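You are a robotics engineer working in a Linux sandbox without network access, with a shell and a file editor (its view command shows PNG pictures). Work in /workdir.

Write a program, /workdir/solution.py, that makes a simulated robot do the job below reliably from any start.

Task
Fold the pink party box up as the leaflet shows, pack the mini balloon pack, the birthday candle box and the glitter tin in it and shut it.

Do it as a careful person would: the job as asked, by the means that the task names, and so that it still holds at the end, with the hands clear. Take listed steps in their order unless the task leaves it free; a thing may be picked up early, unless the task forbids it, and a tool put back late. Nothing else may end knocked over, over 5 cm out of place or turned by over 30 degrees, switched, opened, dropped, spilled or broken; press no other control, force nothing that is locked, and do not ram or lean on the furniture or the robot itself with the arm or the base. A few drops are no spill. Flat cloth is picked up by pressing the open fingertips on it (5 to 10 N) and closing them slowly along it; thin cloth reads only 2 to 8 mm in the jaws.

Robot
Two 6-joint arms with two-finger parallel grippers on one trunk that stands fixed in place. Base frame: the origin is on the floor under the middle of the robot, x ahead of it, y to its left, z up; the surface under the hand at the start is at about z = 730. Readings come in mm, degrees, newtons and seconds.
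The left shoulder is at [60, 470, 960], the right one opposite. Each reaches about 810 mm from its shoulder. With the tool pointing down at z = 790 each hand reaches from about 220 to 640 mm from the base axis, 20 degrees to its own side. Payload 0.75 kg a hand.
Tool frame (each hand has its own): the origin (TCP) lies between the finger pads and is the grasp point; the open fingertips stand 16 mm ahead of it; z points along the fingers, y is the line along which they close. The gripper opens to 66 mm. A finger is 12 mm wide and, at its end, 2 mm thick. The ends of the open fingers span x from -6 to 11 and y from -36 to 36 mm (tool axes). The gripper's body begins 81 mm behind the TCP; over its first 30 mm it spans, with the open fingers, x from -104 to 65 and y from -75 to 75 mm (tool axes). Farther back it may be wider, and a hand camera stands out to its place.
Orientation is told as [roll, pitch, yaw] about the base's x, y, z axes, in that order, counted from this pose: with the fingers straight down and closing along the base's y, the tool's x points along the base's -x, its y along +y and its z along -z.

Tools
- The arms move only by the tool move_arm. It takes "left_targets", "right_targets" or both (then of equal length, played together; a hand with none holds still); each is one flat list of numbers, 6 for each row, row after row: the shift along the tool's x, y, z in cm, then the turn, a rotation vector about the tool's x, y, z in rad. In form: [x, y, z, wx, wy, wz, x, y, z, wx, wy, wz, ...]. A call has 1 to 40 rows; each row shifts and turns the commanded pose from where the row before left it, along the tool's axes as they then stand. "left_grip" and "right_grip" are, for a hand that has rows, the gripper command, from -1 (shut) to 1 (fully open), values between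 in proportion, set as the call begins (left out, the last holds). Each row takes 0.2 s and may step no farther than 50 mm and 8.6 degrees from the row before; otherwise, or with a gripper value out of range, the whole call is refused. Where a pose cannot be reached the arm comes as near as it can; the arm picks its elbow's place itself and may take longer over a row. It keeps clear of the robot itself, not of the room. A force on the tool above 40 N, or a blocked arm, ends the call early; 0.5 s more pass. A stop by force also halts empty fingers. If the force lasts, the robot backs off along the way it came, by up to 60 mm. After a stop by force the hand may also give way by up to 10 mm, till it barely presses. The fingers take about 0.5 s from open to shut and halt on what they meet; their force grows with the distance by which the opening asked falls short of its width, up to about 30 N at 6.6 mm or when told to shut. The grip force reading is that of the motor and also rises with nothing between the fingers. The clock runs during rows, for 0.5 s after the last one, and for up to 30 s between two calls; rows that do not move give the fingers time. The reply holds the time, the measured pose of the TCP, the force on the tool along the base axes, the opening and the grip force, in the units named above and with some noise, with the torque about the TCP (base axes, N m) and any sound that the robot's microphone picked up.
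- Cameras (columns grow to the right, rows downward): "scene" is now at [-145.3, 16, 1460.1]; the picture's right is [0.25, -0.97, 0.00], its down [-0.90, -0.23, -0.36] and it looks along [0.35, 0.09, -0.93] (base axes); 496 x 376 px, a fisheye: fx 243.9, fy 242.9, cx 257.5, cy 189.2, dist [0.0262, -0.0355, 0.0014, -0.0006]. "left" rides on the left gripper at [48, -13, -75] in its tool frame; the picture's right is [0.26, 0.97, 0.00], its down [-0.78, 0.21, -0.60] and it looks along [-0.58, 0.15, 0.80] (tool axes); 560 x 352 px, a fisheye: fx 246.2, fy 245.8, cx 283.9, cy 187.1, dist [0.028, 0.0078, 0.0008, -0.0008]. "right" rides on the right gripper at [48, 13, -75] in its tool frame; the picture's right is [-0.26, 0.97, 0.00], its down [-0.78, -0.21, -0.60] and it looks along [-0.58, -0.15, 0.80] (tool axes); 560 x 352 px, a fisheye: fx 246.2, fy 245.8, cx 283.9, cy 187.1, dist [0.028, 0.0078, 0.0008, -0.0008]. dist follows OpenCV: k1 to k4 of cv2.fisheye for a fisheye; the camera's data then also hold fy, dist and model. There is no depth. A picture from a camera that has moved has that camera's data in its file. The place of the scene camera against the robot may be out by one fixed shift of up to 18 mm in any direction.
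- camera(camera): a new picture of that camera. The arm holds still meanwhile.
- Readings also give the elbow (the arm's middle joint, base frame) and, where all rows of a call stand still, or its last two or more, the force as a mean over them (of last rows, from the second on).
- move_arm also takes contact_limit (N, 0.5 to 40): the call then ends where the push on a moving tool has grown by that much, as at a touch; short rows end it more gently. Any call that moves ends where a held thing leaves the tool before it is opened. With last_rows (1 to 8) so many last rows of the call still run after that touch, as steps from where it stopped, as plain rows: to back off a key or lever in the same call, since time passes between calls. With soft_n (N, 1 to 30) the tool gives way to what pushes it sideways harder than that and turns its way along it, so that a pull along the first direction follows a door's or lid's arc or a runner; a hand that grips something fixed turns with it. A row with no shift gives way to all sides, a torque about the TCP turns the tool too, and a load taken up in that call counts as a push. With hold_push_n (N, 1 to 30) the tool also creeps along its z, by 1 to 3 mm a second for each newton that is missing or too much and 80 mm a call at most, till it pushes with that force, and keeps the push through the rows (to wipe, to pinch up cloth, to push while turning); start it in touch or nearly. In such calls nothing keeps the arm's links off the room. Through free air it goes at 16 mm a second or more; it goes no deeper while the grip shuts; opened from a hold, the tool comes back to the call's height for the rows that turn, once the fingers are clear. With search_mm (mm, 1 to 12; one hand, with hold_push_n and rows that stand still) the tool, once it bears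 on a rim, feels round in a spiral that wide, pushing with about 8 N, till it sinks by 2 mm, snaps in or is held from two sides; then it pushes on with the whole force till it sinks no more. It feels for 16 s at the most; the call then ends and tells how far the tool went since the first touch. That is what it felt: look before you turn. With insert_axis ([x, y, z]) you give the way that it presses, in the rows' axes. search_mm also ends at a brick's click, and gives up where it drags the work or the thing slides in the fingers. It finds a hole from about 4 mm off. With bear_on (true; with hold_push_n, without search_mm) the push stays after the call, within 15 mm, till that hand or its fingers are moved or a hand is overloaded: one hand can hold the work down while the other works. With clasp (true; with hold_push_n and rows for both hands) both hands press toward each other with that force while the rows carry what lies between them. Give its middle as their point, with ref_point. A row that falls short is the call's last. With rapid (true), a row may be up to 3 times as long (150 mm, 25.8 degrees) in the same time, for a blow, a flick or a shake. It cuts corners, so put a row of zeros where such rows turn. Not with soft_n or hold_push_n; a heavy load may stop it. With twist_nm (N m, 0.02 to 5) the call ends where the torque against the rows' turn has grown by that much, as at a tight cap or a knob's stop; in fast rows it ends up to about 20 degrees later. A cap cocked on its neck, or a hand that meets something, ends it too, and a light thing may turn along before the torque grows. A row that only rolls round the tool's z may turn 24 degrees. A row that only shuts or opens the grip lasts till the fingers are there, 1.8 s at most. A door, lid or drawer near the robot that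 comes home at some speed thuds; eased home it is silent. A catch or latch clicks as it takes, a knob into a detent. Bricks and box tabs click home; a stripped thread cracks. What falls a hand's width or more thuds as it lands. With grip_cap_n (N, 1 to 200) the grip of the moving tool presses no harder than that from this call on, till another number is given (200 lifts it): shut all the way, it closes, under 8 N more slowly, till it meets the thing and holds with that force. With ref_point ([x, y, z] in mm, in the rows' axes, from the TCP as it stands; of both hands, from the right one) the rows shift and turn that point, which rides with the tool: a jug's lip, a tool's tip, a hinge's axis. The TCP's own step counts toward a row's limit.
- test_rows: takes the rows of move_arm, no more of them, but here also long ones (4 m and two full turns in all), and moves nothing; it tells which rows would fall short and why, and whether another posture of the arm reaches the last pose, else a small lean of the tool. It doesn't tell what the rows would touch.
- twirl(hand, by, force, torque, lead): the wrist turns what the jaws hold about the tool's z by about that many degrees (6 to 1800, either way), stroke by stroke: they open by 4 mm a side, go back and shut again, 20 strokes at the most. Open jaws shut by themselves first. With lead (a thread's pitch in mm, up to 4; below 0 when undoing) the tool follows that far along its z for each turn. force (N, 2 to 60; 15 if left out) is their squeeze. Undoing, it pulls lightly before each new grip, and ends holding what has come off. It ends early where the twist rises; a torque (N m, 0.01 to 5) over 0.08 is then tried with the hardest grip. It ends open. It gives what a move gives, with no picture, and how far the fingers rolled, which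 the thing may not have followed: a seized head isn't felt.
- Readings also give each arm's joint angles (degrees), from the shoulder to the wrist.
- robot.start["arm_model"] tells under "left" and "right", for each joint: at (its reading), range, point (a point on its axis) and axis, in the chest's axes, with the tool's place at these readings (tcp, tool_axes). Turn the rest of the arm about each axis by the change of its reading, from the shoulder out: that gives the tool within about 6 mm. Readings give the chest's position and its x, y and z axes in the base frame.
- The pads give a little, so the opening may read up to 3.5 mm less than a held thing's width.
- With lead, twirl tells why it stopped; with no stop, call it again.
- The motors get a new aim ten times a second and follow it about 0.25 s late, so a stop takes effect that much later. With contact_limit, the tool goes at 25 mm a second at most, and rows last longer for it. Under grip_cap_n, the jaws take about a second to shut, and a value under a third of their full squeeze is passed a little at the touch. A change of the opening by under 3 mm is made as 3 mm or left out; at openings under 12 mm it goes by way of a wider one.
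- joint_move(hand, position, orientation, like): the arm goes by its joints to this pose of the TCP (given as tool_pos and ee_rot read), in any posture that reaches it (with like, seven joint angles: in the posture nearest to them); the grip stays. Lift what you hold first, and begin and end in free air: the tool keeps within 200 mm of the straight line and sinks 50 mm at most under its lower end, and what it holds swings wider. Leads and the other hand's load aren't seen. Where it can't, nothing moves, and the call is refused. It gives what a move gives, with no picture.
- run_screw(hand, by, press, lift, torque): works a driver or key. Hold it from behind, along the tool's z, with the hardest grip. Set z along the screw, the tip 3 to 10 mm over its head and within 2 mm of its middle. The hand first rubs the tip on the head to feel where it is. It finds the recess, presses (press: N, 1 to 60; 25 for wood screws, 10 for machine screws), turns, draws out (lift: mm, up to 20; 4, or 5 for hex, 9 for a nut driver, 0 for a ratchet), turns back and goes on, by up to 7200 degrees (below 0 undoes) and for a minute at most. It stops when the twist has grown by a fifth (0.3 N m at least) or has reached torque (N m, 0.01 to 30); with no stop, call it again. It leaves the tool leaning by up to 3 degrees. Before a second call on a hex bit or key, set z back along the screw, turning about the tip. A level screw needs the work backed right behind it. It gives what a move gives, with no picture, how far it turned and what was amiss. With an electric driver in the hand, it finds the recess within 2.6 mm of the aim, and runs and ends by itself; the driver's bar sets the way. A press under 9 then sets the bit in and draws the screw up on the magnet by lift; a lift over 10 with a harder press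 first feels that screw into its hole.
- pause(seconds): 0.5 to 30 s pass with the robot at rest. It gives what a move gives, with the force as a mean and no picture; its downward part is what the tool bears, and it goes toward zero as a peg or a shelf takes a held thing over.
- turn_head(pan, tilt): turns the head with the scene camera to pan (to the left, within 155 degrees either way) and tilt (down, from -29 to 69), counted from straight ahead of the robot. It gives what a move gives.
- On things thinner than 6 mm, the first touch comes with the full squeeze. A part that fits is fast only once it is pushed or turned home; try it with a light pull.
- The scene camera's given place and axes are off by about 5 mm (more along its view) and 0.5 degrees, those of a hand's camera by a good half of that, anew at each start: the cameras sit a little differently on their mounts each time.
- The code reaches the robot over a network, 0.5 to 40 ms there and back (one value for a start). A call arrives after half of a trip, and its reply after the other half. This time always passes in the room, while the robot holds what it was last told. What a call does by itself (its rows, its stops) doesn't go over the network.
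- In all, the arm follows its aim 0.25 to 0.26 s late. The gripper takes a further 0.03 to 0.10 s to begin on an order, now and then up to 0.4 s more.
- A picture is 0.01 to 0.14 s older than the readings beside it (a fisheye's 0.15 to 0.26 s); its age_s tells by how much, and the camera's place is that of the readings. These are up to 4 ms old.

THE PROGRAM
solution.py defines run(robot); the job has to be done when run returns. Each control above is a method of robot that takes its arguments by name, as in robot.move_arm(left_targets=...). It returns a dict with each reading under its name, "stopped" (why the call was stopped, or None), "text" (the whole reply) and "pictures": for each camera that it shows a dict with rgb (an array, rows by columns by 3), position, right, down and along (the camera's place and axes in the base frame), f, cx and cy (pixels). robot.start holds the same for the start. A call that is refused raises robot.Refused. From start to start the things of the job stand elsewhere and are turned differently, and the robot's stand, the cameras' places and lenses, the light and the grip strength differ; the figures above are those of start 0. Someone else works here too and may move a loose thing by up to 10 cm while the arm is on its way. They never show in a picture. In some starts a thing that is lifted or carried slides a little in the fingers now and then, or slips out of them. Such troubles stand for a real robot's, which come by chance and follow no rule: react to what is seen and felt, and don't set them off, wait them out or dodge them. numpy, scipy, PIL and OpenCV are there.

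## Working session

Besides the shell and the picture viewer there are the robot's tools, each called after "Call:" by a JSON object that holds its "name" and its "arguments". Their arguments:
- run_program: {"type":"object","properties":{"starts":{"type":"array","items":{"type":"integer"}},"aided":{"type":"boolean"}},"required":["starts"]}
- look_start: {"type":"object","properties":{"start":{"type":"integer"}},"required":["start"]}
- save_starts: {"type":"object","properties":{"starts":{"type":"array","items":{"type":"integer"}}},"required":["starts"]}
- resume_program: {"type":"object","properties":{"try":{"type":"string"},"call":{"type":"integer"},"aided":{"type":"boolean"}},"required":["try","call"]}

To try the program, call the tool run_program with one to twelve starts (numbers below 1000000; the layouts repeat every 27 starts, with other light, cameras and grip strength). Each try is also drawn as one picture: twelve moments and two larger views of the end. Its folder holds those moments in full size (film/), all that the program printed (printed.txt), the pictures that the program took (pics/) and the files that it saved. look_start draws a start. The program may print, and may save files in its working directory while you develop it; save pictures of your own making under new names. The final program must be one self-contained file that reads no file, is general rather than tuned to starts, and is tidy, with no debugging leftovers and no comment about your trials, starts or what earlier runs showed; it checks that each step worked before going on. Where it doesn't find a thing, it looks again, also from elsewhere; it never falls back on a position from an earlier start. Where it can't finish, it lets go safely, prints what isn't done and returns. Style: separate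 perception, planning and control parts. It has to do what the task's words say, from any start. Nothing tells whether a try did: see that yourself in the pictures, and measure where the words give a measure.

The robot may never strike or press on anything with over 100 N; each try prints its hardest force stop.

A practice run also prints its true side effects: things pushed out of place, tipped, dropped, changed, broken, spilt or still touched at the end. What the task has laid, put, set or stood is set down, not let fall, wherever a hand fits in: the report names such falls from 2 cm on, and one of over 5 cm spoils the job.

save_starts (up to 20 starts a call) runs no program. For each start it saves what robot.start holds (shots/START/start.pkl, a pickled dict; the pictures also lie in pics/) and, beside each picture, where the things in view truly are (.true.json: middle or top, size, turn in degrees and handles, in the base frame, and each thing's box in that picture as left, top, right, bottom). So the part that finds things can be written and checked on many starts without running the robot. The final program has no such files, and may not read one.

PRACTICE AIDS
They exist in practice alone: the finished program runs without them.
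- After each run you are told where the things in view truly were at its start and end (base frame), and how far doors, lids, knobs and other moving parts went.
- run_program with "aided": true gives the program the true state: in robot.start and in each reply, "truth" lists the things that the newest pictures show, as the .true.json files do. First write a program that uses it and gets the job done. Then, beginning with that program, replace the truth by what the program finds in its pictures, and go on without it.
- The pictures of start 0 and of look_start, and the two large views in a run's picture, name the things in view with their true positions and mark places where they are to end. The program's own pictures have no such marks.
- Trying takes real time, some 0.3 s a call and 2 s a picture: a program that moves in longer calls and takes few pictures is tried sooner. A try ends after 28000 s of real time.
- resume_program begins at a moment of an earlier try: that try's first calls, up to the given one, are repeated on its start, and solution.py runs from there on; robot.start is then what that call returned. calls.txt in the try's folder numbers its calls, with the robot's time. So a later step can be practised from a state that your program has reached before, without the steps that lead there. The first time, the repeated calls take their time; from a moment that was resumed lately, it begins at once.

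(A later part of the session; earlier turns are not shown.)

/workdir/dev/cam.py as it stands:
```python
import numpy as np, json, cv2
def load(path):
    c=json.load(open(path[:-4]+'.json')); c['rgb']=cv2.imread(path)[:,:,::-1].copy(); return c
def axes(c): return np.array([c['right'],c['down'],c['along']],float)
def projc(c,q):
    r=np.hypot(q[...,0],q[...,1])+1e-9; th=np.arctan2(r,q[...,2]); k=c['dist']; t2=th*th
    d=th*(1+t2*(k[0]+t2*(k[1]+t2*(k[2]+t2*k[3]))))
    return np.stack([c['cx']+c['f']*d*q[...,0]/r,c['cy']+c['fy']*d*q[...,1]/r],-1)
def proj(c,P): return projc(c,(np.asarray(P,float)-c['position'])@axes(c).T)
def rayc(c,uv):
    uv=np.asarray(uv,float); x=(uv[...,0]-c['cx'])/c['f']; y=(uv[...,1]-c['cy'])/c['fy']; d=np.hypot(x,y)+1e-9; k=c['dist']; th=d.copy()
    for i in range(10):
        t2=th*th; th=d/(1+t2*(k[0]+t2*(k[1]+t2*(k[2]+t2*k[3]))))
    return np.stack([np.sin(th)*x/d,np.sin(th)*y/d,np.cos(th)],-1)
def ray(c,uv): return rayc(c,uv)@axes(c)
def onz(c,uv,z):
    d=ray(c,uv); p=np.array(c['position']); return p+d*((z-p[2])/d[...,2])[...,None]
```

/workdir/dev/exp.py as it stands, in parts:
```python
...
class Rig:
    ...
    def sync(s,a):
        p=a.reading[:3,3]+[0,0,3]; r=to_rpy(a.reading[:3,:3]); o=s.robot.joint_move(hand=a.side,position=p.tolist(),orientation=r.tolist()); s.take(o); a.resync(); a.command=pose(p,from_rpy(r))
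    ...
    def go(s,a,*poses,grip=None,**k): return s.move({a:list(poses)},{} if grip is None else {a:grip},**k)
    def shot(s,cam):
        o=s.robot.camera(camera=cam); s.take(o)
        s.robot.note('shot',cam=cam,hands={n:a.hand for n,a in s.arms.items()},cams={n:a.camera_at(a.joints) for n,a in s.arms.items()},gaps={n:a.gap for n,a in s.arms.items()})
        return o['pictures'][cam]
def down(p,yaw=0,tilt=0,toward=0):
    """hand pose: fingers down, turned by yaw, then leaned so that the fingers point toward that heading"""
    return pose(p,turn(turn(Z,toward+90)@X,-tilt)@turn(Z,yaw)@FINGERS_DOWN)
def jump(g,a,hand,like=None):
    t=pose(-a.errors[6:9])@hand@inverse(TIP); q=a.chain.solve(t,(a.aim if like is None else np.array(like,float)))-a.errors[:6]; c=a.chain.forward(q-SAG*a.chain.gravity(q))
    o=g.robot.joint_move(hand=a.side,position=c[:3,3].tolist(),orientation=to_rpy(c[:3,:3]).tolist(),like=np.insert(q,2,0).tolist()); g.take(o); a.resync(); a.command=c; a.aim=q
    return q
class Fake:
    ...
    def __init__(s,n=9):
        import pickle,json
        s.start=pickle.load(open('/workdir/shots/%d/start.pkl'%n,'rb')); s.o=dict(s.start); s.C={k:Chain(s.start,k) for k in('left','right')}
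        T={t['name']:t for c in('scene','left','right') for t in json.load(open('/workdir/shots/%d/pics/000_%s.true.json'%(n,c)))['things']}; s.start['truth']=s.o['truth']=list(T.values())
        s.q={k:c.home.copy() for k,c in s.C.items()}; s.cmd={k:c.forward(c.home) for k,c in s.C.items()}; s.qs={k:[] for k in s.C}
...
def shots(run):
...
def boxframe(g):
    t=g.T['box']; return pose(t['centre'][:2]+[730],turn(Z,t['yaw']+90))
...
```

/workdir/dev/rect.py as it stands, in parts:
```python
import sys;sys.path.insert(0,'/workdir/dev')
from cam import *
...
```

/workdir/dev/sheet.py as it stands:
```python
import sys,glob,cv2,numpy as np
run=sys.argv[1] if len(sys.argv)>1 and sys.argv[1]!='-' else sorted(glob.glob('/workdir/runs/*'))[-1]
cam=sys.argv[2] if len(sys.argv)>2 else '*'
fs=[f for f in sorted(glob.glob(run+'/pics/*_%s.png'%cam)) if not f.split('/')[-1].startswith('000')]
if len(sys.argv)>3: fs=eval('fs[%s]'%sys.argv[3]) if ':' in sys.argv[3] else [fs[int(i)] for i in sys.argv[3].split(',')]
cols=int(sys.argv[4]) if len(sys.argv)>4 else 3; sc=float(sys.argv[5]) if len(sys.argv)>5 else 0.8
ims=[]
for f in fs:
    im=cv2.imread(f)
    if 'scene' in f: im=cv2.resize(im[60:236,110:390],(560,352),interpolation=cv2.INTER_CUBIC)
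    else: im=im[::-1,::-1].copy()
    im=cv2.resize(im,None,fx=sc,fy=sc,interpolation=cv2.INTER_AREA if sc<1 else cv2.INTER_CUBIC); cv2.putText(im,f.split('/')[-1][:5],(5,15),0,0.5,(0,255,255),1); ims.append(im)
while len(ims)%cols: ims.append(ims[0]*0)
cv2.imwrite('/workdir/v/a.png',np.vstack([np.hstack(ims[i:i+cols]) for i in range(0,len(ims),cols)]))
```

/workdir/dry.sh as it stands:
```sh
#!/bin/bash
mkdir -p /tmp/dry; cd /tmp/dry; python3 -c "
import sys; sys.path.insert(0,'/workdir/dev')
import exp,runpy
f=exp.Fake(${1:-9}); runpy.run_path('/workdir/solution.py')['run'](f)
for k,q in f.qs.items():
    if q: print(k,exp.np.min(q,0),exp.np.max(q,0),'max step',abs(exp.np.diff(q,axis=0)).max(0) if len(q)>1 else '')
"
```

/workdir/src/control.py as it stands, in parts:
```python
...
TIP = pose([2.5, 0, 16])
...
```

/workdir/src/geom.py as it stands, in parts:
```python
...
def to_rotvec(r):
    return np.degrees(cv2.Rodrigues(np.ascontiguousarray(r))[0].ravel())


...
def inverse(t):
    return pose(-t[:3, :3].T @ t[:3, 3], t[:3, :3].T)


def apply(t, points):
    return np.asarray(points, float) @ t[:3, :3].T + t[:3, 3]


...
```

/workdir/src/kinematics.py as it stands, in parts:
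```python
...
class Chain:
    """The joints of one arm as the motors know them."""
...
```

Call:
{"name": "run_program", "arguments": {"starts": [9], "aided": true}}

```text
start 9: the program ran to its end; ended at 30 s after 25 calls; force stops 0; side effects: none; picture: runs/014_start9/film.png
truly, at the start (base frame, mm): pink party box middle [358.0, 220.0, 731.0], turned -92.0 degrees; mini balloon pack middle [347.0, -141.0, 747.0], turned 90.0 degrees; pink party box inside top [362.0, 220.0, 733.0], turned -92.0 degrees; birthday candle box middle [517.0, -151.0, 747.0], turned 83.0 degrees; glitter tin middle [432.0, -146.0, 747.0], turned 86.0 degrees; pink party box back wall middle [437.0, 218.0, 731.0], turned to -0.0 degrees (shut 90.0, open 0.0); pink party box right back ear middle [433.0, 116.0, 731.0], turned to 0.0 degrees (shut 90.0, open 0.0); pink party box front wall middle [280.0, 222.0, 731.0], turned to 0.0 degrees (shut 90.0, open 0.0); pink party box right outer wall middle [355.0, 109.0, 731.0], turned to -0.0 degrees (shut 90.0, open 0.0); pink party box left back ear middle [439.0, 320.0, 731.0], turned to 0.0 degrees (shut 90.0, open 0.0); pink party box left outer wall middle [362.0, 331.0, 731.0], turned to -0.0 degrees (shut 90.0, open 0.0); pink party box lid middle [515.0, 215.0, 731.0], turned to -0.0 degrees (shut 90.0, open 0.0); pink party box right wall top middle [354.0, 78.0, 731.0], turned to -0.0 degrees (shut 90.0, open 0.0); pink party box right front ear middle [278.0, 120.0, 731.0], turned to -0.0 degrees (shut 90.0, open 0.0); pink party box left wall top middle [362.0, 362.0, 731.0], turned to -0.0 degrees (shut 90.0, open 0.0); pink party box right lid wing middle [513.0, 124.0, 731.0], turned to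 0.0 degrees (shut 90.0, open 0.0)
truly, at the end (base frame, mm): pink party box middle [384.0, 209.0, 732.0], turned -92.0 degrees; mini balloon pack middle [347.0, -141.0, 747.0], turned 90.0 degrees; pink party box inside top [388.0, 209.0, 733.0], turned -92.0 degrees; birthday candle box middle [517.0, -151.0, 747.0], turned 83.0 degrees; glitter tin middle [432.0, -146.0, 747.0], turned 86.0 degrees; pink party box front wall middle [306.0, 212.0, 739.0], turned to 16.1 degrees (shut 90.0, open 0.0); pink party box left front ear middle [311.0, 314.0, 739.0], turned to 0.1 degrees (shut 90.0, open 0.0); pink party box left outer wall middle [388.0, 320.0, 732.0], turned to 0.1 degrees (shut 90.0, open 0.0); pink party box right inner wall middle [377.0, 37.0, 732.0], turned to -0.0 degrees (shut 90.0, open 0.0); pink party box right front ear middle [303.0, 110.0, 739.0], turned to 0.0 degrees (shut 90.0, open 0.0); pink party box right wall top middle [378.0, 67.0, 732.0], turned to -0.0 degrees (shut 90.0, open 0.0); pink party box left wall top middle [389.0, 351.0, 732.0], turned to -0.0 degrees (shut 90.0, open 0.0); pink party box right outer wall middle [379.0, 98.0, 732.0], turned to 0.1 degrees (shut 90.0, open 0.0); pink party box left inner wall middle [391.0, 381.0, 732.0], turned to -0.0 degrees (shut 90.0, open 0.0); pink party box back wall middle [463.0, 206.0, 732.0], turned to -0.0 degrees (shut 90.0, open 0.0); pink party box left back ear middle [465.0, 308.0, 732.0], turned to 0.0 degrees (shut 90.0, open 0.0)
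truly, parts that move: pink party box back wall turns from 90 (shut) to 0 (open) degrees: -0 at the start, -0 to -0 on the way, -0 at the end; pink party box right back ear turns from 90 (shut) to 0 (open) degrees: 0 at the start, 0 to 0 on the way, 0 at the end; pink party box front wall turns from 90 (shut) to 0 (open) degrees: 0 at the start, 0 to 16.1 on the way, 16.1 at the end; pink party box right outer wall turns from 90 (shut) to 0 (open) degrees: -0 at the start, -0 to 0.4 on the way, 0.1 at the end; pink party box left back ear turns from 90 (shut) to 0 (open) degrees: 0 at the start, 0 to 0 on the way, 0 at the end; pink party box left outer wall turns from 90 (shut) to 0 (open) degrees: -0 at the start, -0 to 0.7 on the way, 0.1 at the end; pink party box lid turns from 90 (shut) to 0 (open) degrees: -0 at the start, -0 to -0 on the way, -0 at the end; pink party box right wall top turns from 90 (shut) to 0 (open) degrees: -0 at the start, -0 to -0 on the way, -0 at the end
down tip [-78.   32.8   1.9] gap 65.4 F [-3.8  4.7 27.4] | front wall=0.2 | [359.0, 219.0, 731.0] -92.0 0
pinch tip [-74.5  31.6   2. ] gap 59.7 F [-10.4   8.4  22.3] | front wall=0.2 | [360.0, 218.0, 731.0] -92.0 0
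roll tip [-65.9  30.1  20.5] gap 40.8 F [-4.7  2.7  3.9] | front wall=14.8 | [361.0, 217.0, 732.0] -92.0 0
open tip [-72.8  31.4  26.8] gap 66.0 F [ 7.6 -3.5 -5.4] | front wall=14.8 | [364.0, 216.0, 732.0] -92.0 0
up tip [-77.4  30.8  52.5] gap 66.0 F [ 5.9 -4.4 -4.4] | front wall=14.8 | [364.0, 216.0, 732.0] -92.0 0
down tip [-78.6  32.2   2. ] gap 65.1 F [-6.   7.1 21.1] | front wall=14.8 | [365.0, 216.0, 731.0] -92.0 0
close58 tip [-74.3  30.8   2.3] gap 57.9 F [-11.1   6.6  16. ] | front wall=14.8 | [366.0, 214.0, 731.0] -91.0 0
close54 tip [-71.2  30.1   2.2] gap 56.1 F [-10.1   6.3  14.9] | front wall=14.8 | [368.0, 213.0, 732.0] -92.0 0
close48 tip [-69.   28.9   2.5] gap 55.8 F [-10.9   6.5  15.6] | front wall=15.2 | [370.0, 212.0, 731.0] -92.0 0
close42 tip [-66.4  28.    2.3] gap 55.2 F [-10.6   6.4  15.5] | front wall=14.9 | [373.0, 211.0, 731.0] -92.0 0
close36 tip [-64.1  27.3   2.1] gap 54.9 F [-11.8   4.5  14.9] | front wall=15.0 | [376.0, 210.0, 731.0] -92.0 0
close30 tip [-60.2  25.9   2.4] gap 54.6 F [-11.    4.8  13.9] | front wall=15.4 | [379.0, 209.0, 731.0] -92.0 0
close24 tip [-57.7  25.8   2.2] gap 54.0 F [-10.8   3.8  13.7] | front wall=15.6 | [382.0, 208.0, 731.0] -92.0 0
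close18 tip [-55.6  25.5   2.4] gap 53.1 F [-10.    3.7  13.9] | front wall=15.8 | [385.0, 207.0, 731.0] -92.0 0
open tip [-65.5  32.9   6.2] gap 51.3 F [ 5.2 -3.  -5.7] | front wall=16.1 | [384.0, 209.0, 732.0] -92.0 0
```

```bash
cd /workdir
cat dev/rect.py; cat > dev/over.py <<'E'
import sys;sys.path.insert(0,'/workdir/dev')
from cam import *; import pickle
ims=[]
for n in range(27):
    st=pickle.load(open('shots/%d/start.pkl'%n,'rb')); c=st['pictures']['scene']
    s=0.22; xs=np.arange(800,50,-1/s); ys=np.arange(650,-400,-1/s); P=np.stack(np.broadcast_arrays(xs[:,None],ys[None],730.),-1)
    uv=proj(c,P).astype(np.float32); im=cv2.remap(c['rgb'][:,:,::-1].copy(),uv[...,0],uv[...,1],cv2.INTER_CUBIC); im=np.clip(im*1.2,0,255).astype(np.uint8)
    cx,cy=340,250
    poly=np.array([(-107,-128),(-107,128),(-53,128),(-50,200),(50,200),(53,128),(184,118),(255,68),(255,-68),(184,-118),(53,-128),(50,-200),(-50,-200),(-53,-128)])+[cx,cy]
    cv2.polylines(im,[np.int32(np.c_[650-poly[:,1],800-poly[:,0]]*s)],True,(0,255,0),1)
    cv2.putText(im,str(n),(3,12),0,0.45,(0,255,255),1); ims.append(im)
    T={t['name']:t for k in('scene','left','right') for t in json.load(open('shots/%d/pics/000_%s.true.json'%(n,k)))['things']}
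    b=T.get('goods board'); x=T['pink party box']
    if b:
        a=np.radians(b['yaw']); ex=abs(np.cos(a))*b['size'][0]/2+abs(np.sin(a))*b['size'][1]/2; ey=abs(np.sin(a))*b['size'][0]/2+abs(np.cos(a))*b['size'][1]/2
        print(n,x['centre'][:2],x['yaw']+90,'board',b['centre'][:2],b['yaw'],'ymax %.0f'%(b['centre'][1]+ey),[k for k in T if 'pink' not in k and k not in('goods board','mini balloon pack','birthday candle box','glitter tin')])
ims+=[ims[0]*0]*3
cv2.imwrite('v/a.png',np.vstack([np.hstack(ims[i:i+6]) for i in range(0,30,6)]))
E
python3 dev/over.py
```

```text
import sys;sys.path.insert(0,'/workdir/dev')
from cam import *
def rect(c,cen,yaw,z=733,s=3,X=(-130,280),Y=(-220,220)):
    xs=np.arange(X[1],X[0],-1/s); ys=np.arange(Y[1],Y[0],-1/s)
    Yg,Xg=np.meshgrid(ys,xs); a=np.radians(yaw)
    P=np.stack([cen[0]+np.cos(a)*Xg-np.sin(a)*Yg,cen[1]+np.sin(a)*Xg+np.cos(a)*Yg,Xg*0+z],-1)
    uv=proj(c,P).astype(np.float32)
    return cv2.remap(c['rgb'],uv[...,0],uv[...,1],cv2.INTER_CUBIC)
if __name__=='__main__':
    a=rect(load('runs/003_start0/pics/009_left.png'),(308,209),-8,s=1.7)
    b=rect(load('runs/003_start0/pics/011_left.png'),(308,209),-8,s=1.7)
    cv2.imwrite('v/a.png',np.hstack([a,b])[:,:,::-1])
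0 [308.0, 209.0] -8.0 board [366.0, -154.0] -20.0 ymax -10 []
1 [309.0, 226.0] -8.0 board [384.0, -160.0] -41.0 ymax -19 []
3 [349.0, 233.0] 9.0 board [355.0, -154.0] 122.0 ymax -30 []
5 [470.0, 286.0] 3.0 board [523.0, -154.0] 158.0 ymax -9 []
7 [351.0, 246.0] -16.0 board [366.0, -158.0] -28.0 ymax -13 []
8 [341.0, 203.0] -25.0 board [425.0, -180.0] -106.0 ymax -82 []
10 [378.0, 238.0] 10.0 board [431.0, -189.0] -76.0 ymax -94 []
11 [335.0, 290.0] -2.0 board [364.0, -79.0] 80.0 ymax 8 []
13 [399.0, 285.0] 7.0 board [392.0, -103.0] 107.0 ymax -3 []
15 [342.0, 213.0] 15.0 board [456.0, -146.0] -125.0 ymax -18 []
16 [321.0, 210.0] 0.0 board [397.0, -155.0] 9.0 ymax -16 []
17 [240.0, 206.0] 2.0 board [384.0, -157.0] 42.0 ymax -17 ['link plug', 'link lead']
18 [416.0, 221.0] 22.0 board [434.0, -105.0] -87.0 ymax -33 []
20 [380.0, 270.0] 1.0 board [382.0, -91.0] 88.0 ymax -22 []
21 [297.0, 240.0] 12.0 board [326.0, -123.0] -85.0 ymax -47 []
22 [265.0, 278.0] -36.0 board [363.0, -151.0] -120.0 ymax -30 []
23 [388.0, 224.0] -7.0 board [423.0, -159.0] 173.0 ymax -22 []
24 [316.0, 146.0] -22.0 board [368.0, -142.0] -97.0 ymax -62 []
25 [442.0, 234.0] 31.0 board [452.0, -131.0] -97.0 ymax -51 []
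26 [366.0, 224.0] 8.0 board [455.0, -109.0] -79.0 ymax -20 []
```

View /workdir/v/a.png

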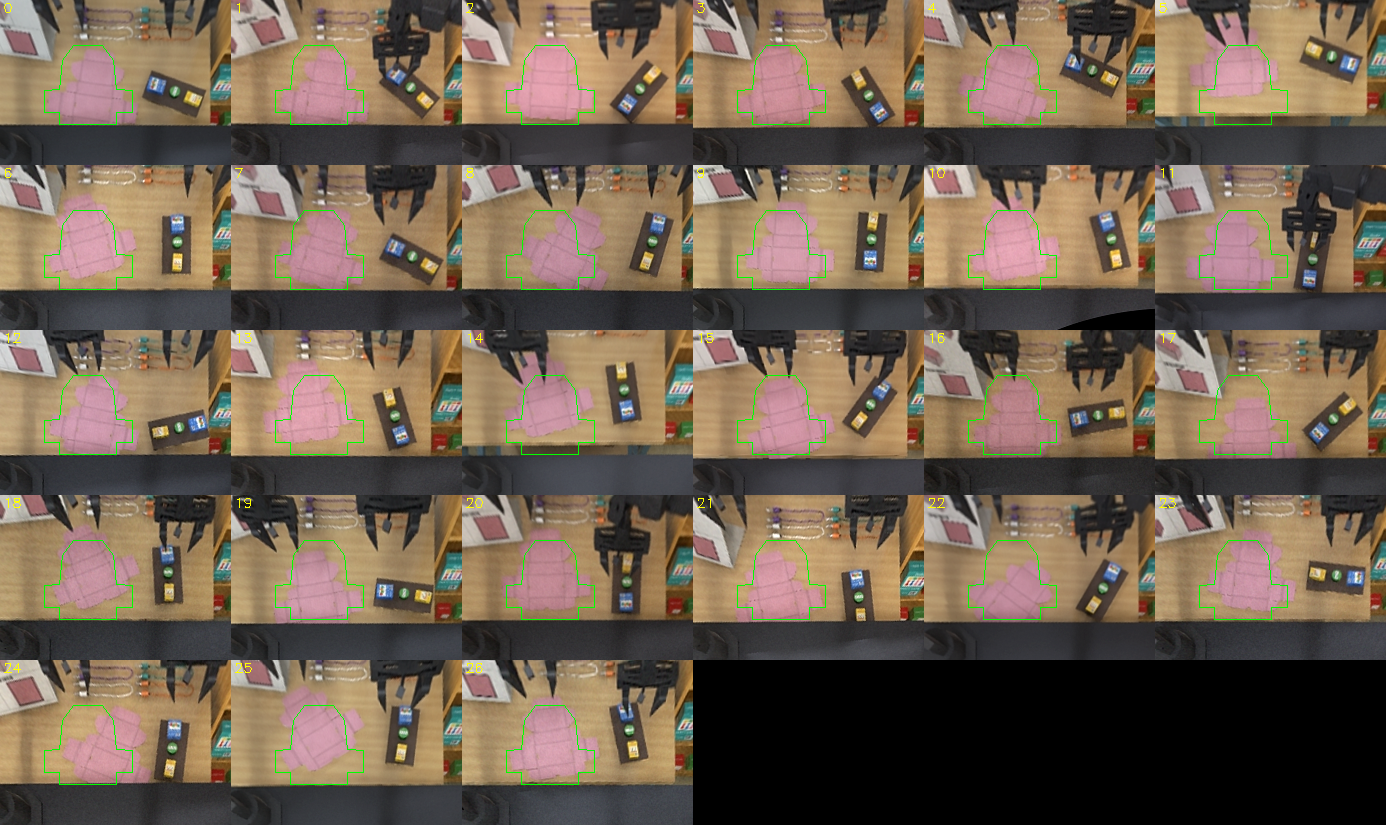

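View /workdir/runs/014_start9/film.png

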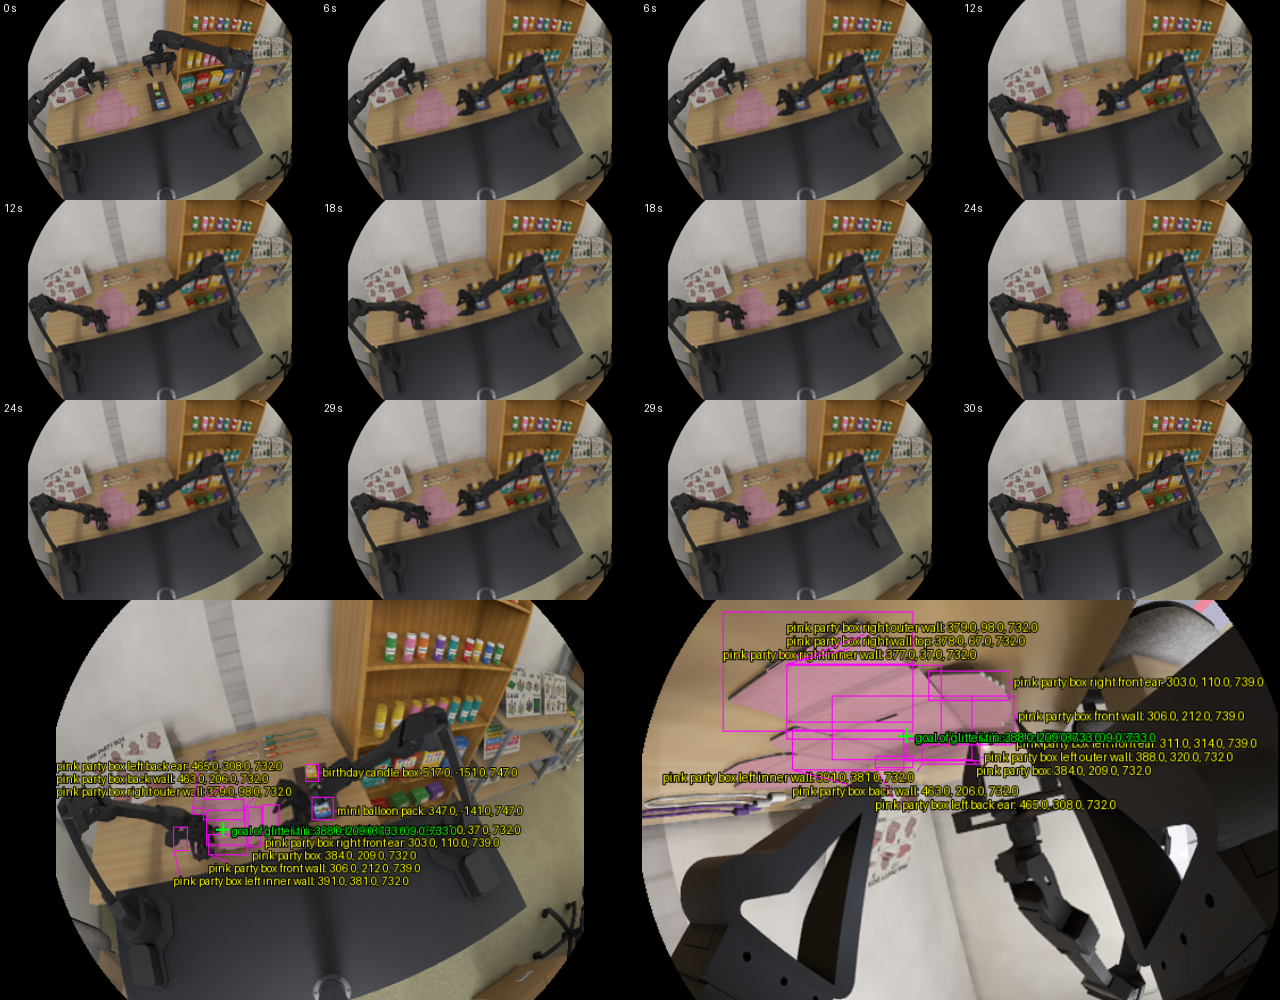

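```bash
cd /workdir; cat > solution.py <<'E'
import sys; sys.path.insert(0,'/workdir/dev')
from exp import *
def run(robot):
    g=Rig(robot); L,R=g.L,g.R; g.sync(L); g.sync(R); B=boxframe(g)
    g.go(R,down([330,-200,950]))
    jump(g,R,down([380,-20,900],85,85,85),[53,29,100,110,40,-130])
    g.go(L,down([380,230,830],0)); g.shot('right')
    g.go(L,down([380,230,830],90)); g.shot('right')
    g.go(L,down([380,230,830],-90)); g.shot('right')
    g.go(L,down([380,250,830],0),down([360,250,790],0,45,180)); g.shot('left')
    g.go(L,down([400,330,790],0,45,180)); g.shot('left')
    g.go(L,down([380,250,830],0))
    if hasattr(robot,'test_rows'):
      for z,tilt,yaw in[(850,0,0),(820,0,0),(790,0,0),(750,0,0),(750,45,90),(750,45,0),(750,45,180)]:
        c=L.command.copy(); rows=[]
        for x in [380]+list(range(340,100,-10)):
            t=down([x,250,z],yaw if yaw<180 else -179,tilt,0)@inverse(TIP); s=inverse(c)@t; c=t; rows+=[*(s[:3,3]/10),*np.radians(to_rotvec(s[:3,:3]))]
        o=robot.test_rows(left_targets=[float(x) for x in rows]); print(z,tilt,yaw,o['text'][:330])
E
./dry.sh | tail -3
```

```text
Traceback (most recent call last):
  File "<string>", line 4, in <module>
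    f=exp.Fake(9); runpy.run_path('/workdir/solution.py')['run'](f)
                   ~~~~~~~~~~~~~~~~~~~~~~~~~~~~~~~~~~~~~~~~~~~~~^^^
  File "/workdir/solution.py", line 9, in run
    g.go(L,down([380,230,830],-90)); g.shot('right')
    ~~~~^^^^^^^^^^^^^^^^^^^^^^^^^^^
  File "/workdir/dev/exp.py", line 50, in go
    def go(s,a,*poses,grip=None,**k): return s.move({a:list(poses)},{} if grip is None else {a:grip},**k)
                                             ~~~~~~^^^^^^^^^^^^^^^^^^^^^^^^^^^^^^^^^^^^^^^^^^^^^^^^^^^^^^
  File "/workdir/dev/exp.py", line 34, in move
    if q[a] is None: raise Trouble('reach %s %d %s'%(a.side,i,t))
                     ^^^^^^^^^^^^^^^^^^^^^^^^^^^^^^^^^^^^^^^^^^^^
geom.Trouble: reach left 0 [[ -0.   1.   0. 380.]
 [  1.   0.   0. 230.]
 [  0.   0.  -1. 830.]
 [  0.   0.   0.   1.]]
```

Call:
{"name": "run_program", "arguments": {"starts": [9]}}

```text
start 9: the program crashed; ended at 1 s after 2 calls; force stops 0; side effects: none; picture: runs/015_start9/film.png
truly, at the start (base frame, mm): pink party box middle [358.0, 220.0, 731.0], turned -92.0 degrees; mini balloon pack middle [347.0, -141.0, 747.0], turned 90.0 degrees; pink party box inside top [362.0, 220.0, 733.0], turned -92.0 degrees; birthday candle box middle [517.0, -151.0, 747.0], turned 83.0 degrees; glitter tin middle [432.0, -146.0, 747.0], turned 86.0 degrees; pink party box back wall middle [437.0, 218.0, 731.0], turned to -0.0 degrees (shut 90.0, open 0.0); pink party box right back ear middle [433.0, 116.0, 731.0], turned to 0.0 degrees (shut 90.0, open 0.0); pink party box front wall middle [280.0, 222.0, 731.0], turned to 0.0 degrees (shut 90.0, open 0.0); pink party box right outer wall middle [355.0, 109.0, 731.0], turned to -0.0 degrees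 (shut 90.0, open 0.0); pink party box left back ear middle [439.0, 320.0, 731.0], turned to 0.0 degrees (shut 90.0, open 0.0); pink party box left outer wall middle [362.0, 331.0, 731.0], turned to -0.0 degrees (shut 90.0, open 0.0); pink party box lid middle [515.0, 215.0, 731.0], turned to -0.0 degrees (shut 90.0, open 0.0); pink party box right wall top middle [354.0, 78.0, 731.0], turned to -0.0 degrees (shut 90.0, open 0.0); pink party box right front ear middle [278.0, 120.0, 731.0], turned to -0.0 degrees (shut 90.0, open 0.0); pink party box left wall top middle [362.0, 362.0, 731.0], turned to -0.0 degrees (shut 90.0, open 0.0); pink party box right lid wing middle [513.0, 124.0, 731.0], turned to 0.0 degrees (shut 90.0, open 0.0)
truly, at the end (base frame, mm): pink party box middle [358.0, 220.0, 731.0], turned -92.0 degrees; mini balloon pack middle [347.0, -141.0, 747.0], turned 90.0 degrees; pink party box inside top [362.0, 220.0, 733.0], turned -92.0 degrees; birthday candle box middle [517.0, -151.0, 747.0], turned 83.0 degrees; glitter tin middle [432.0, -146.0, 747.0], turned 86.0 degrees; pink party box back wall middle [437.0, 218.0, 731.0], turned to -0.0 degrees (shut 90.0, open 0.0); pink party box right back ear middle [433.0, 116.0, 731.0], turned to 0.0 degrees (shut 90.0, open 0.0); pink party box front wall middle [280.0, 222.0, 731.0], turned to 0.0 degrees (shut 90.0, open 0.0); pink party box right outer wall middle [355.0, 109.0, 731.0], turned to -0.0 degrees (shut 90.0, open 0.0); pink party box left back ear middle [439.0, 320.0, 731.0], turned to 0.0 degrees (shut 90.0, open 0.0); pink party box left outer wall middle [362.0, 331.0, 731.0], turned to -0.0 degrees (shut 90.0, open 0.0); pink party box lid middle [515.0, 215.0, 731.0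], turned to -0.0 degrees (shut 90.0, open 0.0); pink party box right wall top middle [354.0, 78.0, 731.0], turned to -0.0 degrees (shut 90.0, open 0.0); pink party box right front ear middle [278.0, 120.0, 731.0], turned to -0.0 degrees (shut 90.0, open 0.0); pink party box left wall top middle [362.0, 362.0, 731.0], turned to -0.0 degrees (shut 90.0, open 0.0); pink party box left front ear middle [284.0, 325.0, 731.0], turned to -0.0 degrees (shut 90.0, open 0.0)
truly, parts that move: pink party box back wall turns from 90 (shut) to 0 (open) degrees: -0 at the start, -0 to -0 on the way, -0 at the end; pink party box right back ear turns from 90 (shut) to 0 (open) degrees: 0 at the start, 0 to 0 on the way, 0 at the end; pink party box front wall turns from 90 (shut) to 0 (open) degrees: 0 at the start, 0 to 0 on the way, 0 at the end; pink party box right outer wall turns from 90 (shut) to 0 (open) degrees: -0 at the start, -0 to -0 on the way, -0 at the end; pink party box left back ear turns from 90 (shut) to 0 (open) degrees: 0 at the start, 0 to 0 on the way, 0 at the end; pink party box left outer wall turns from 90 (shut) to 0 (open) degrees: -0 at the start, -0 to -0 on the way, -0 at the end; pink party box lid turns from 90 (shut) to 0 (open) degrees: -0 at the start, -0 to -0 on the way, -0 at the end; pink party box right wall top turns from 90 (shut) to 0 (open) degrees: -0 at the start, -0 to -0 on the way, -0 at the end
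Traceback (most recent call last):
  File "solution.py", line 4, in run
    g=Rig(robot); L,R=g.L,g.R; g.sync(L); g.sync(R); B=boxframe(g)
                                                       ~~~~~~~~^^^
  File "/workdir/dev/exp.py", line 98, in boxframe
    t=g.T['box']; return pose(t['centre'][:2]+[730],turn(Z,t['yaw']+90))
      ~~~^^^^^^^
KeyError: 'box'
```

```bash
cd /workdir; sed -i 's/; B=boxframe(g)//; s/g.go(L,down(\[380,230,830\],-90))/g.go(L,down([380,230,830],0),down([380,230,830],-90))/' solution.py; ./dry.sh | tail -3
```

```text
left [ 15.5  14.4  76.7   0.1  50.6 -55.7] [ 38.2  48.9 110.4  19.1  96.7 124.3] max step [3.6 6.5 6.8 4.2 7.3 7.6]
right [  38.1    7.6   73.1   -0.9   64.2 -155.6] [ 51.3  35.6 111.  124.5  94.9  51. ] max step [  6.3  28.   12.3 125.4  10.2 197.1]
```

Call:
{"name": "run_program", "arguments": {"starts": [9], "aided": true}}

```text
start 9: the program ran to its end; ended at 25 s after 22 calls; force stops 0; side effects: none; picture: runs/016_start9/film.png
truly, at the start (base frame, mm): pink party box middle [358.0, 220.0, 731.0], turned -92.0 degrees; mini balloon pack middle [347.0, -141.0, 747.0], turned 90.0 degrees; pink party box inside top [362.0, 220.0, 733.0], turned -92.0 degrees; birthday candle box middle [517.0, -151.0, 747.0], turned 83.0 degrees; glitter tin middle [432.0, -146.0, 747.0], turned 86.0 degrees; pink party box back wall middle [437.0, 218.0, 731.0], turned to -0.0 degrees (shut 90.0, open 0.0); pink party box right back ear middle [433.0, 116.0, 731.0], turned to 0.0 degrees (shut 90.0, open 0.0); pink party box front wall middle [280.0, 222.0, 731.0], turned to 0.0 degrees (shut 90.0, open 0.0); pink party box right outer wall middle [355.0, 109.0, 731.0], turned to -0.0 degrees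 (shut 90.0, open 0.0); pink party box left back ear middle [439.0, 320.0, 731.0], turned to 0.0 degrees (shut 90.0, open 0.0); pink party box left outer wall middle [362.0, 331.0, 731.0], turned to -0.0 degrees (shut 90.0, open 0.0); pink party box lid middle [515.0, 215.0, 731.0], turned to -0.0 degrees (shut 90.0, open 0.0); pink party box right wall top middle [354.0, 78.0, 731.0], turned to -0.0 degrees (shut 90.0, open 0.0); pink party box right front ear middle [278.0, 120.0, 731.0], turned to -0.0 degrees (shut 90.0, open 0.0); pink party box left wall top middle [362.0, 362.0, 731.0], turned to -0.0 degrees (shut 90.0, open 0.0); pink party box right lid wing middle [513.0, 124.0, 731.0], turned to 0.0 degrees (shut 90.0, open 0.0)
truly, at the end (base frame, mm): pink party box middle [358.0, 220.0, 731.0], turned -92.0 degrees; mini balloon pack middle [347.0, -141.0, 747.0], turned 90.0 degrees; pink party box inside top [362.0, 220.0, 733.0], turned -92.0 degrees; pink party box back wall middle [437.0, 218.0, 731.0], turned to -0.0 degrees (shut 90.0, open 0.0); pink party box left outer wall middle [362.0, 331.0, 731.0], turned to -0.0 degrees (shut 90.0, open 0.0); pink party box left back ear middle [439.0, 320.0, 731.0], turned to 0.0 degrees (shut 90.0, open 0.0); pink party box front wall middle [280.0, 222.0, 731.0], turned to 0.0 degrees (shut 90.0, open 0.0); pink party box left wall top middle [362.0, 362.0, 731.0], turned to -0.0 degrees (shut 90.0, open 0.0); pink party box left front ear middle [284.0, 325.0, 731.0], turned to -0.0 degrees (shut 90.0, open 0.0); pink party box lid middle [515.0, 215.0, 731.0], turned to -0.0 degrees (shut 90.0, open 0.0); pink party box right outer wall middle [355.0, 109.0, 731.0], turned to -0.0 degrees (shut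 90.0, open 0.0); pink party box right back ear middle [433.0, 116.0, 731.0], turned to 0.0 degrees (shut 90.0, open 0.0); pink party box left inner wall middle [363.0, 392.0, 731.0], turned to -0.0 degrees (shut 90.0, open 0.0); pink party box left lid wing middle [518.0, 307.0, 731.0], turned to 0.0 degrees (shut 90.0, open 0.0); pink party box right inner wall middle [353.0, 48.0, 731.0], turned to -0.0 degrees (shut 90.0, open 0.0); pink party box right front ear middle [278.0, 120.0, 731.0], turned to -0.0 degrees (shut 90.0, open 0.0)
truly, parts that move: pink party box back wall turns from 90 (shut) to 0 (open) degrees: -0 at the start, -0 to -0 on the way, -0 at the end; pink party box right back ear turns from 90 (shut) to 0 (open) degrees: 0 at the start, 0 to 0 on the way, 0 at the end; pink party box front wall turns from 90 (shut) to 0 (open) degrees: 0 at the start, 0 to 0 on the way, 0 at the end; pink party box right outer wall turns from 90 (shut) to 0 (open) degrees: -0 at the start, -0 to -0 on the way, -0 at the end; pink party box left back ear turns from 90 (shut) to 0 (open) degrees: 0 at the start, 0 to 0 on the way, 0 at the end; pink party box left outer wall turns from 90 (shut) to 0 (open) degrees: -0 at the start, -0 to -0 on the way, -0 at the end; pink party box lid turns from 90 (shut) to 0 (open) degrees: -0 at the start, -0 to -0 on the way, -0 at the end; pink party box right wall top turns from 90 (shut) to 0 (open) degrees: -0 at the start, -0 to -0 on the way, -0 at the end
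850 0 0 every row is in reach
820 0 0 left hand would fall short: row 18, 19, 20, 21, 22, 23, 24, 25 (row 18: the arm would meet the robot's body; short by 7.0 mm and 0.0 degrees; no clear posture reaches the last pose from here)
790 0 0 left hand would fall short: row 18, 19, 20, 21, 22, 23, 24, 25 (row 18: the arm would meet the robot's body; short by 14.0 mm and 0.0 degrees; no clear posture reaches the last pose from here)
750 0 0 left hand would fall short: row 17, 18, 19, 20, 21, 22, 23, 24, 25 (row 17: the arm would meet the robot's body; short by 13.0 mm and 0.0 degrees; no clear posture reaches the last pose from here)
750 45 90 left hand would fall short: row 1, 2, 3, 4, 5, 6, 7, 8, 9, 10, 11, 12, 13, 14, 15, 16, 17, 18, 19, 20, 21, 22, 23, 24, 25 (row 1: joint 6 at its end (1 is at the shoulder); short by 38.0 mm and 39.0 degrees; no clear posture reaches the last pose from here)
750 45 0 left hand would fall short: row 6, 7, 8, 9, 10, 11, 12, 13, 14, 15, 16, 17, 18, 19, 20, 21, 22, 23, 24, 25 (row 6: the arm would meet the robot's body; short by 12.0 mm and 0.0 degrees; no clear posture reaches the last pose from here)
750 45 180 left hand would fall short: row 2, 3, 4, 5, 6, 7, 8, 9, 10, 11, 12, 13, 14, 15, 16, 17, 18, 19, 20, 21, 22, 23, 24, 25 (row 2: the arm would meet the robot's body; short by 13.0 mm and 0.0 degrees; no clear posture reaches the last pose from here)
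```

```bash
cd /workdir; python3 dev/sheet.py - '*' : 2 1.1
```

```text
(no output)
```

View /workdir/v/a.png

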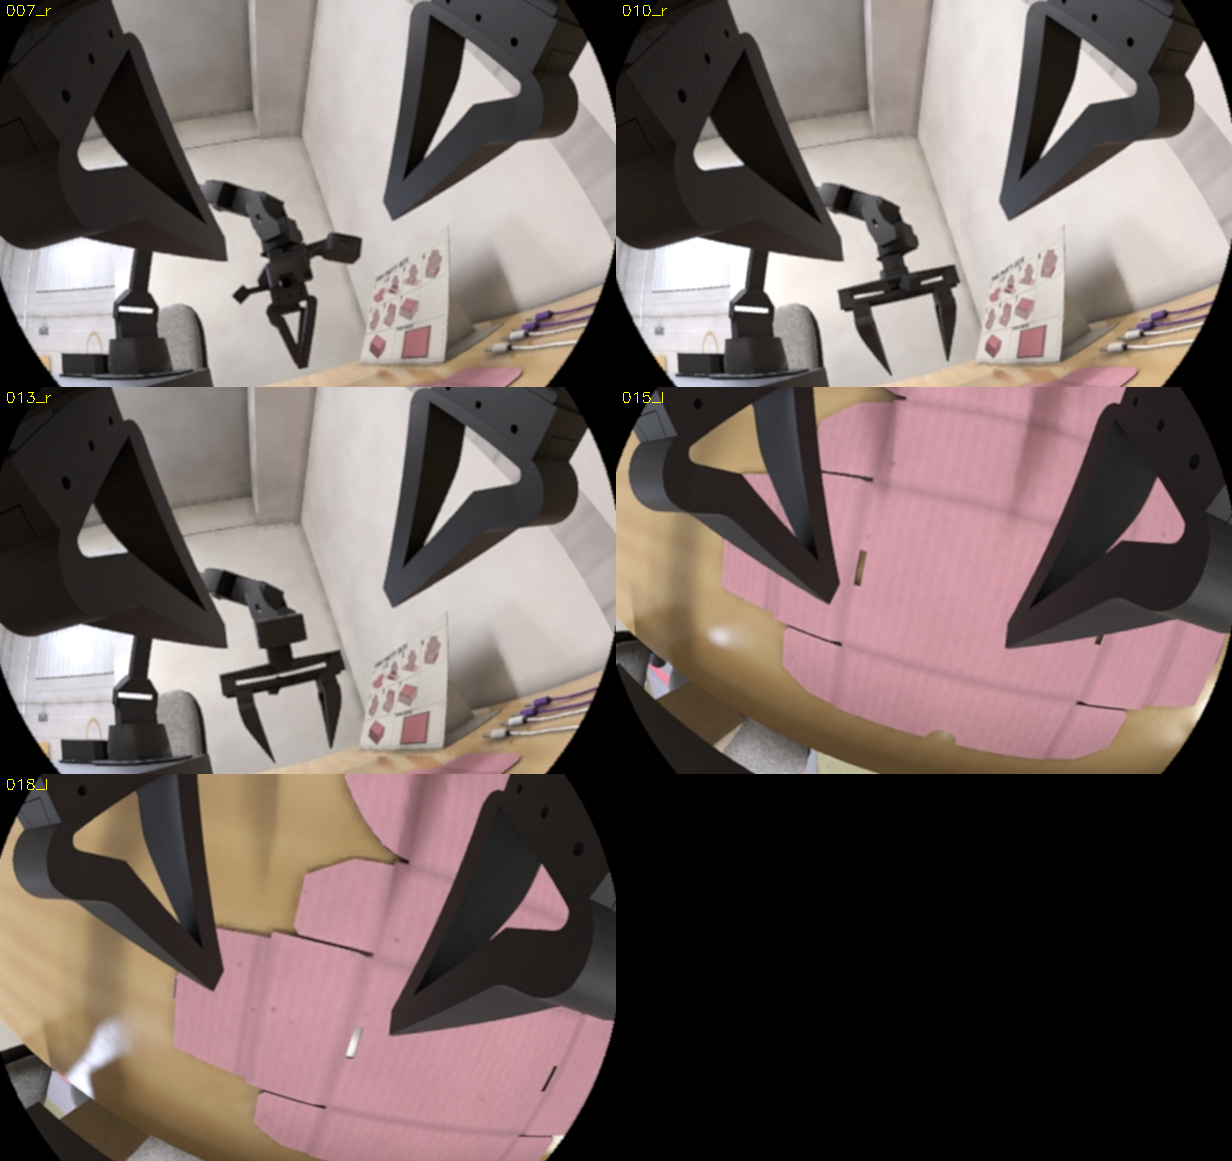

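```bash
cd /workdir; cat > dev/t6.py <<'E'
import sys;sys.path.insert(0,'/workdir/dev')
from exp import *; from cam import proj
S=shots('runs/016_start9'); ims=[]
for c,ax in((S[0],0),(S[1],1)):
    H=c['hands']['left']; s=1.8; u=np.arange(-130,130,1/s); v=np.arange(-300,20,1/s); P=np.zeros((len(v),len(u),3)); P[...,ax]=u[None]; P[...,2]=v[:,None]
    uv=proj(c,apply(H,P)).astype(np.float32); im=cv2.remap(c['rgb'][:,:,::-1].copy(),uv[...,0],uv[...,1],cv2.INTER_CUBIC); im=np.clip(im**0.6*9,0,255).astype(np.uint8)
    for a in range(-120,121,40): cv2.line(im,(int((a+130)*s),0),(int((a+130)*s),999),(0,200,0),1); cv2.putText(im,str(a),(int((a+130)*s),10),0,0.4,(0,0,255))
    for a in range(-280,1,40): cv2.line(im,(0,int((a+300)*s)),(999,int((a+300)*s)),(0,200,0),1); cv2.putText(im,str(a),(0,int((a+300)*s)),0,0.4,(0,0,255))
    ims.append(im); print(apply(inverse(H),c['position']))
cv2.imwrite('v/a.png',np.hstack(ims))
import pickle
st=pickle.load(open('shots/9/start.pkl','rb')); C=Chain(st,'left'); print(apply(inverse(C.tool@TIP),C.points)); print(C.limits); print(C.points)
E
python3 dev/t6.py
```

```text
[  20.4 -342.7  -42.7]
[343.4  24.1 -39.5]
[[ 325.9  257.1   63.8]
 [ 326.8  257.7   15.7]
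 [ 230.5  182.3 -264.7]
 [  75.2   60.7 -232. ]
 [  -2.6    0.  -215.7]
 [  -2.5   -0.1 -110.9]]
[[-175.  175.]
 [-104.   70.]
 [   2.  178.]
 [-175.  175.]
 [-105.  126.]
 [-175.  175.]]
[[  60.   470.   911.9]
 [  60.   470.   960. ]
 [ 160.8  390.7 1237.7]
 [ 315.2  269.1 1200.8]
 [ 392.5  208.4 1182.4]
 [ 390.6  209.7 1077.6]]
```

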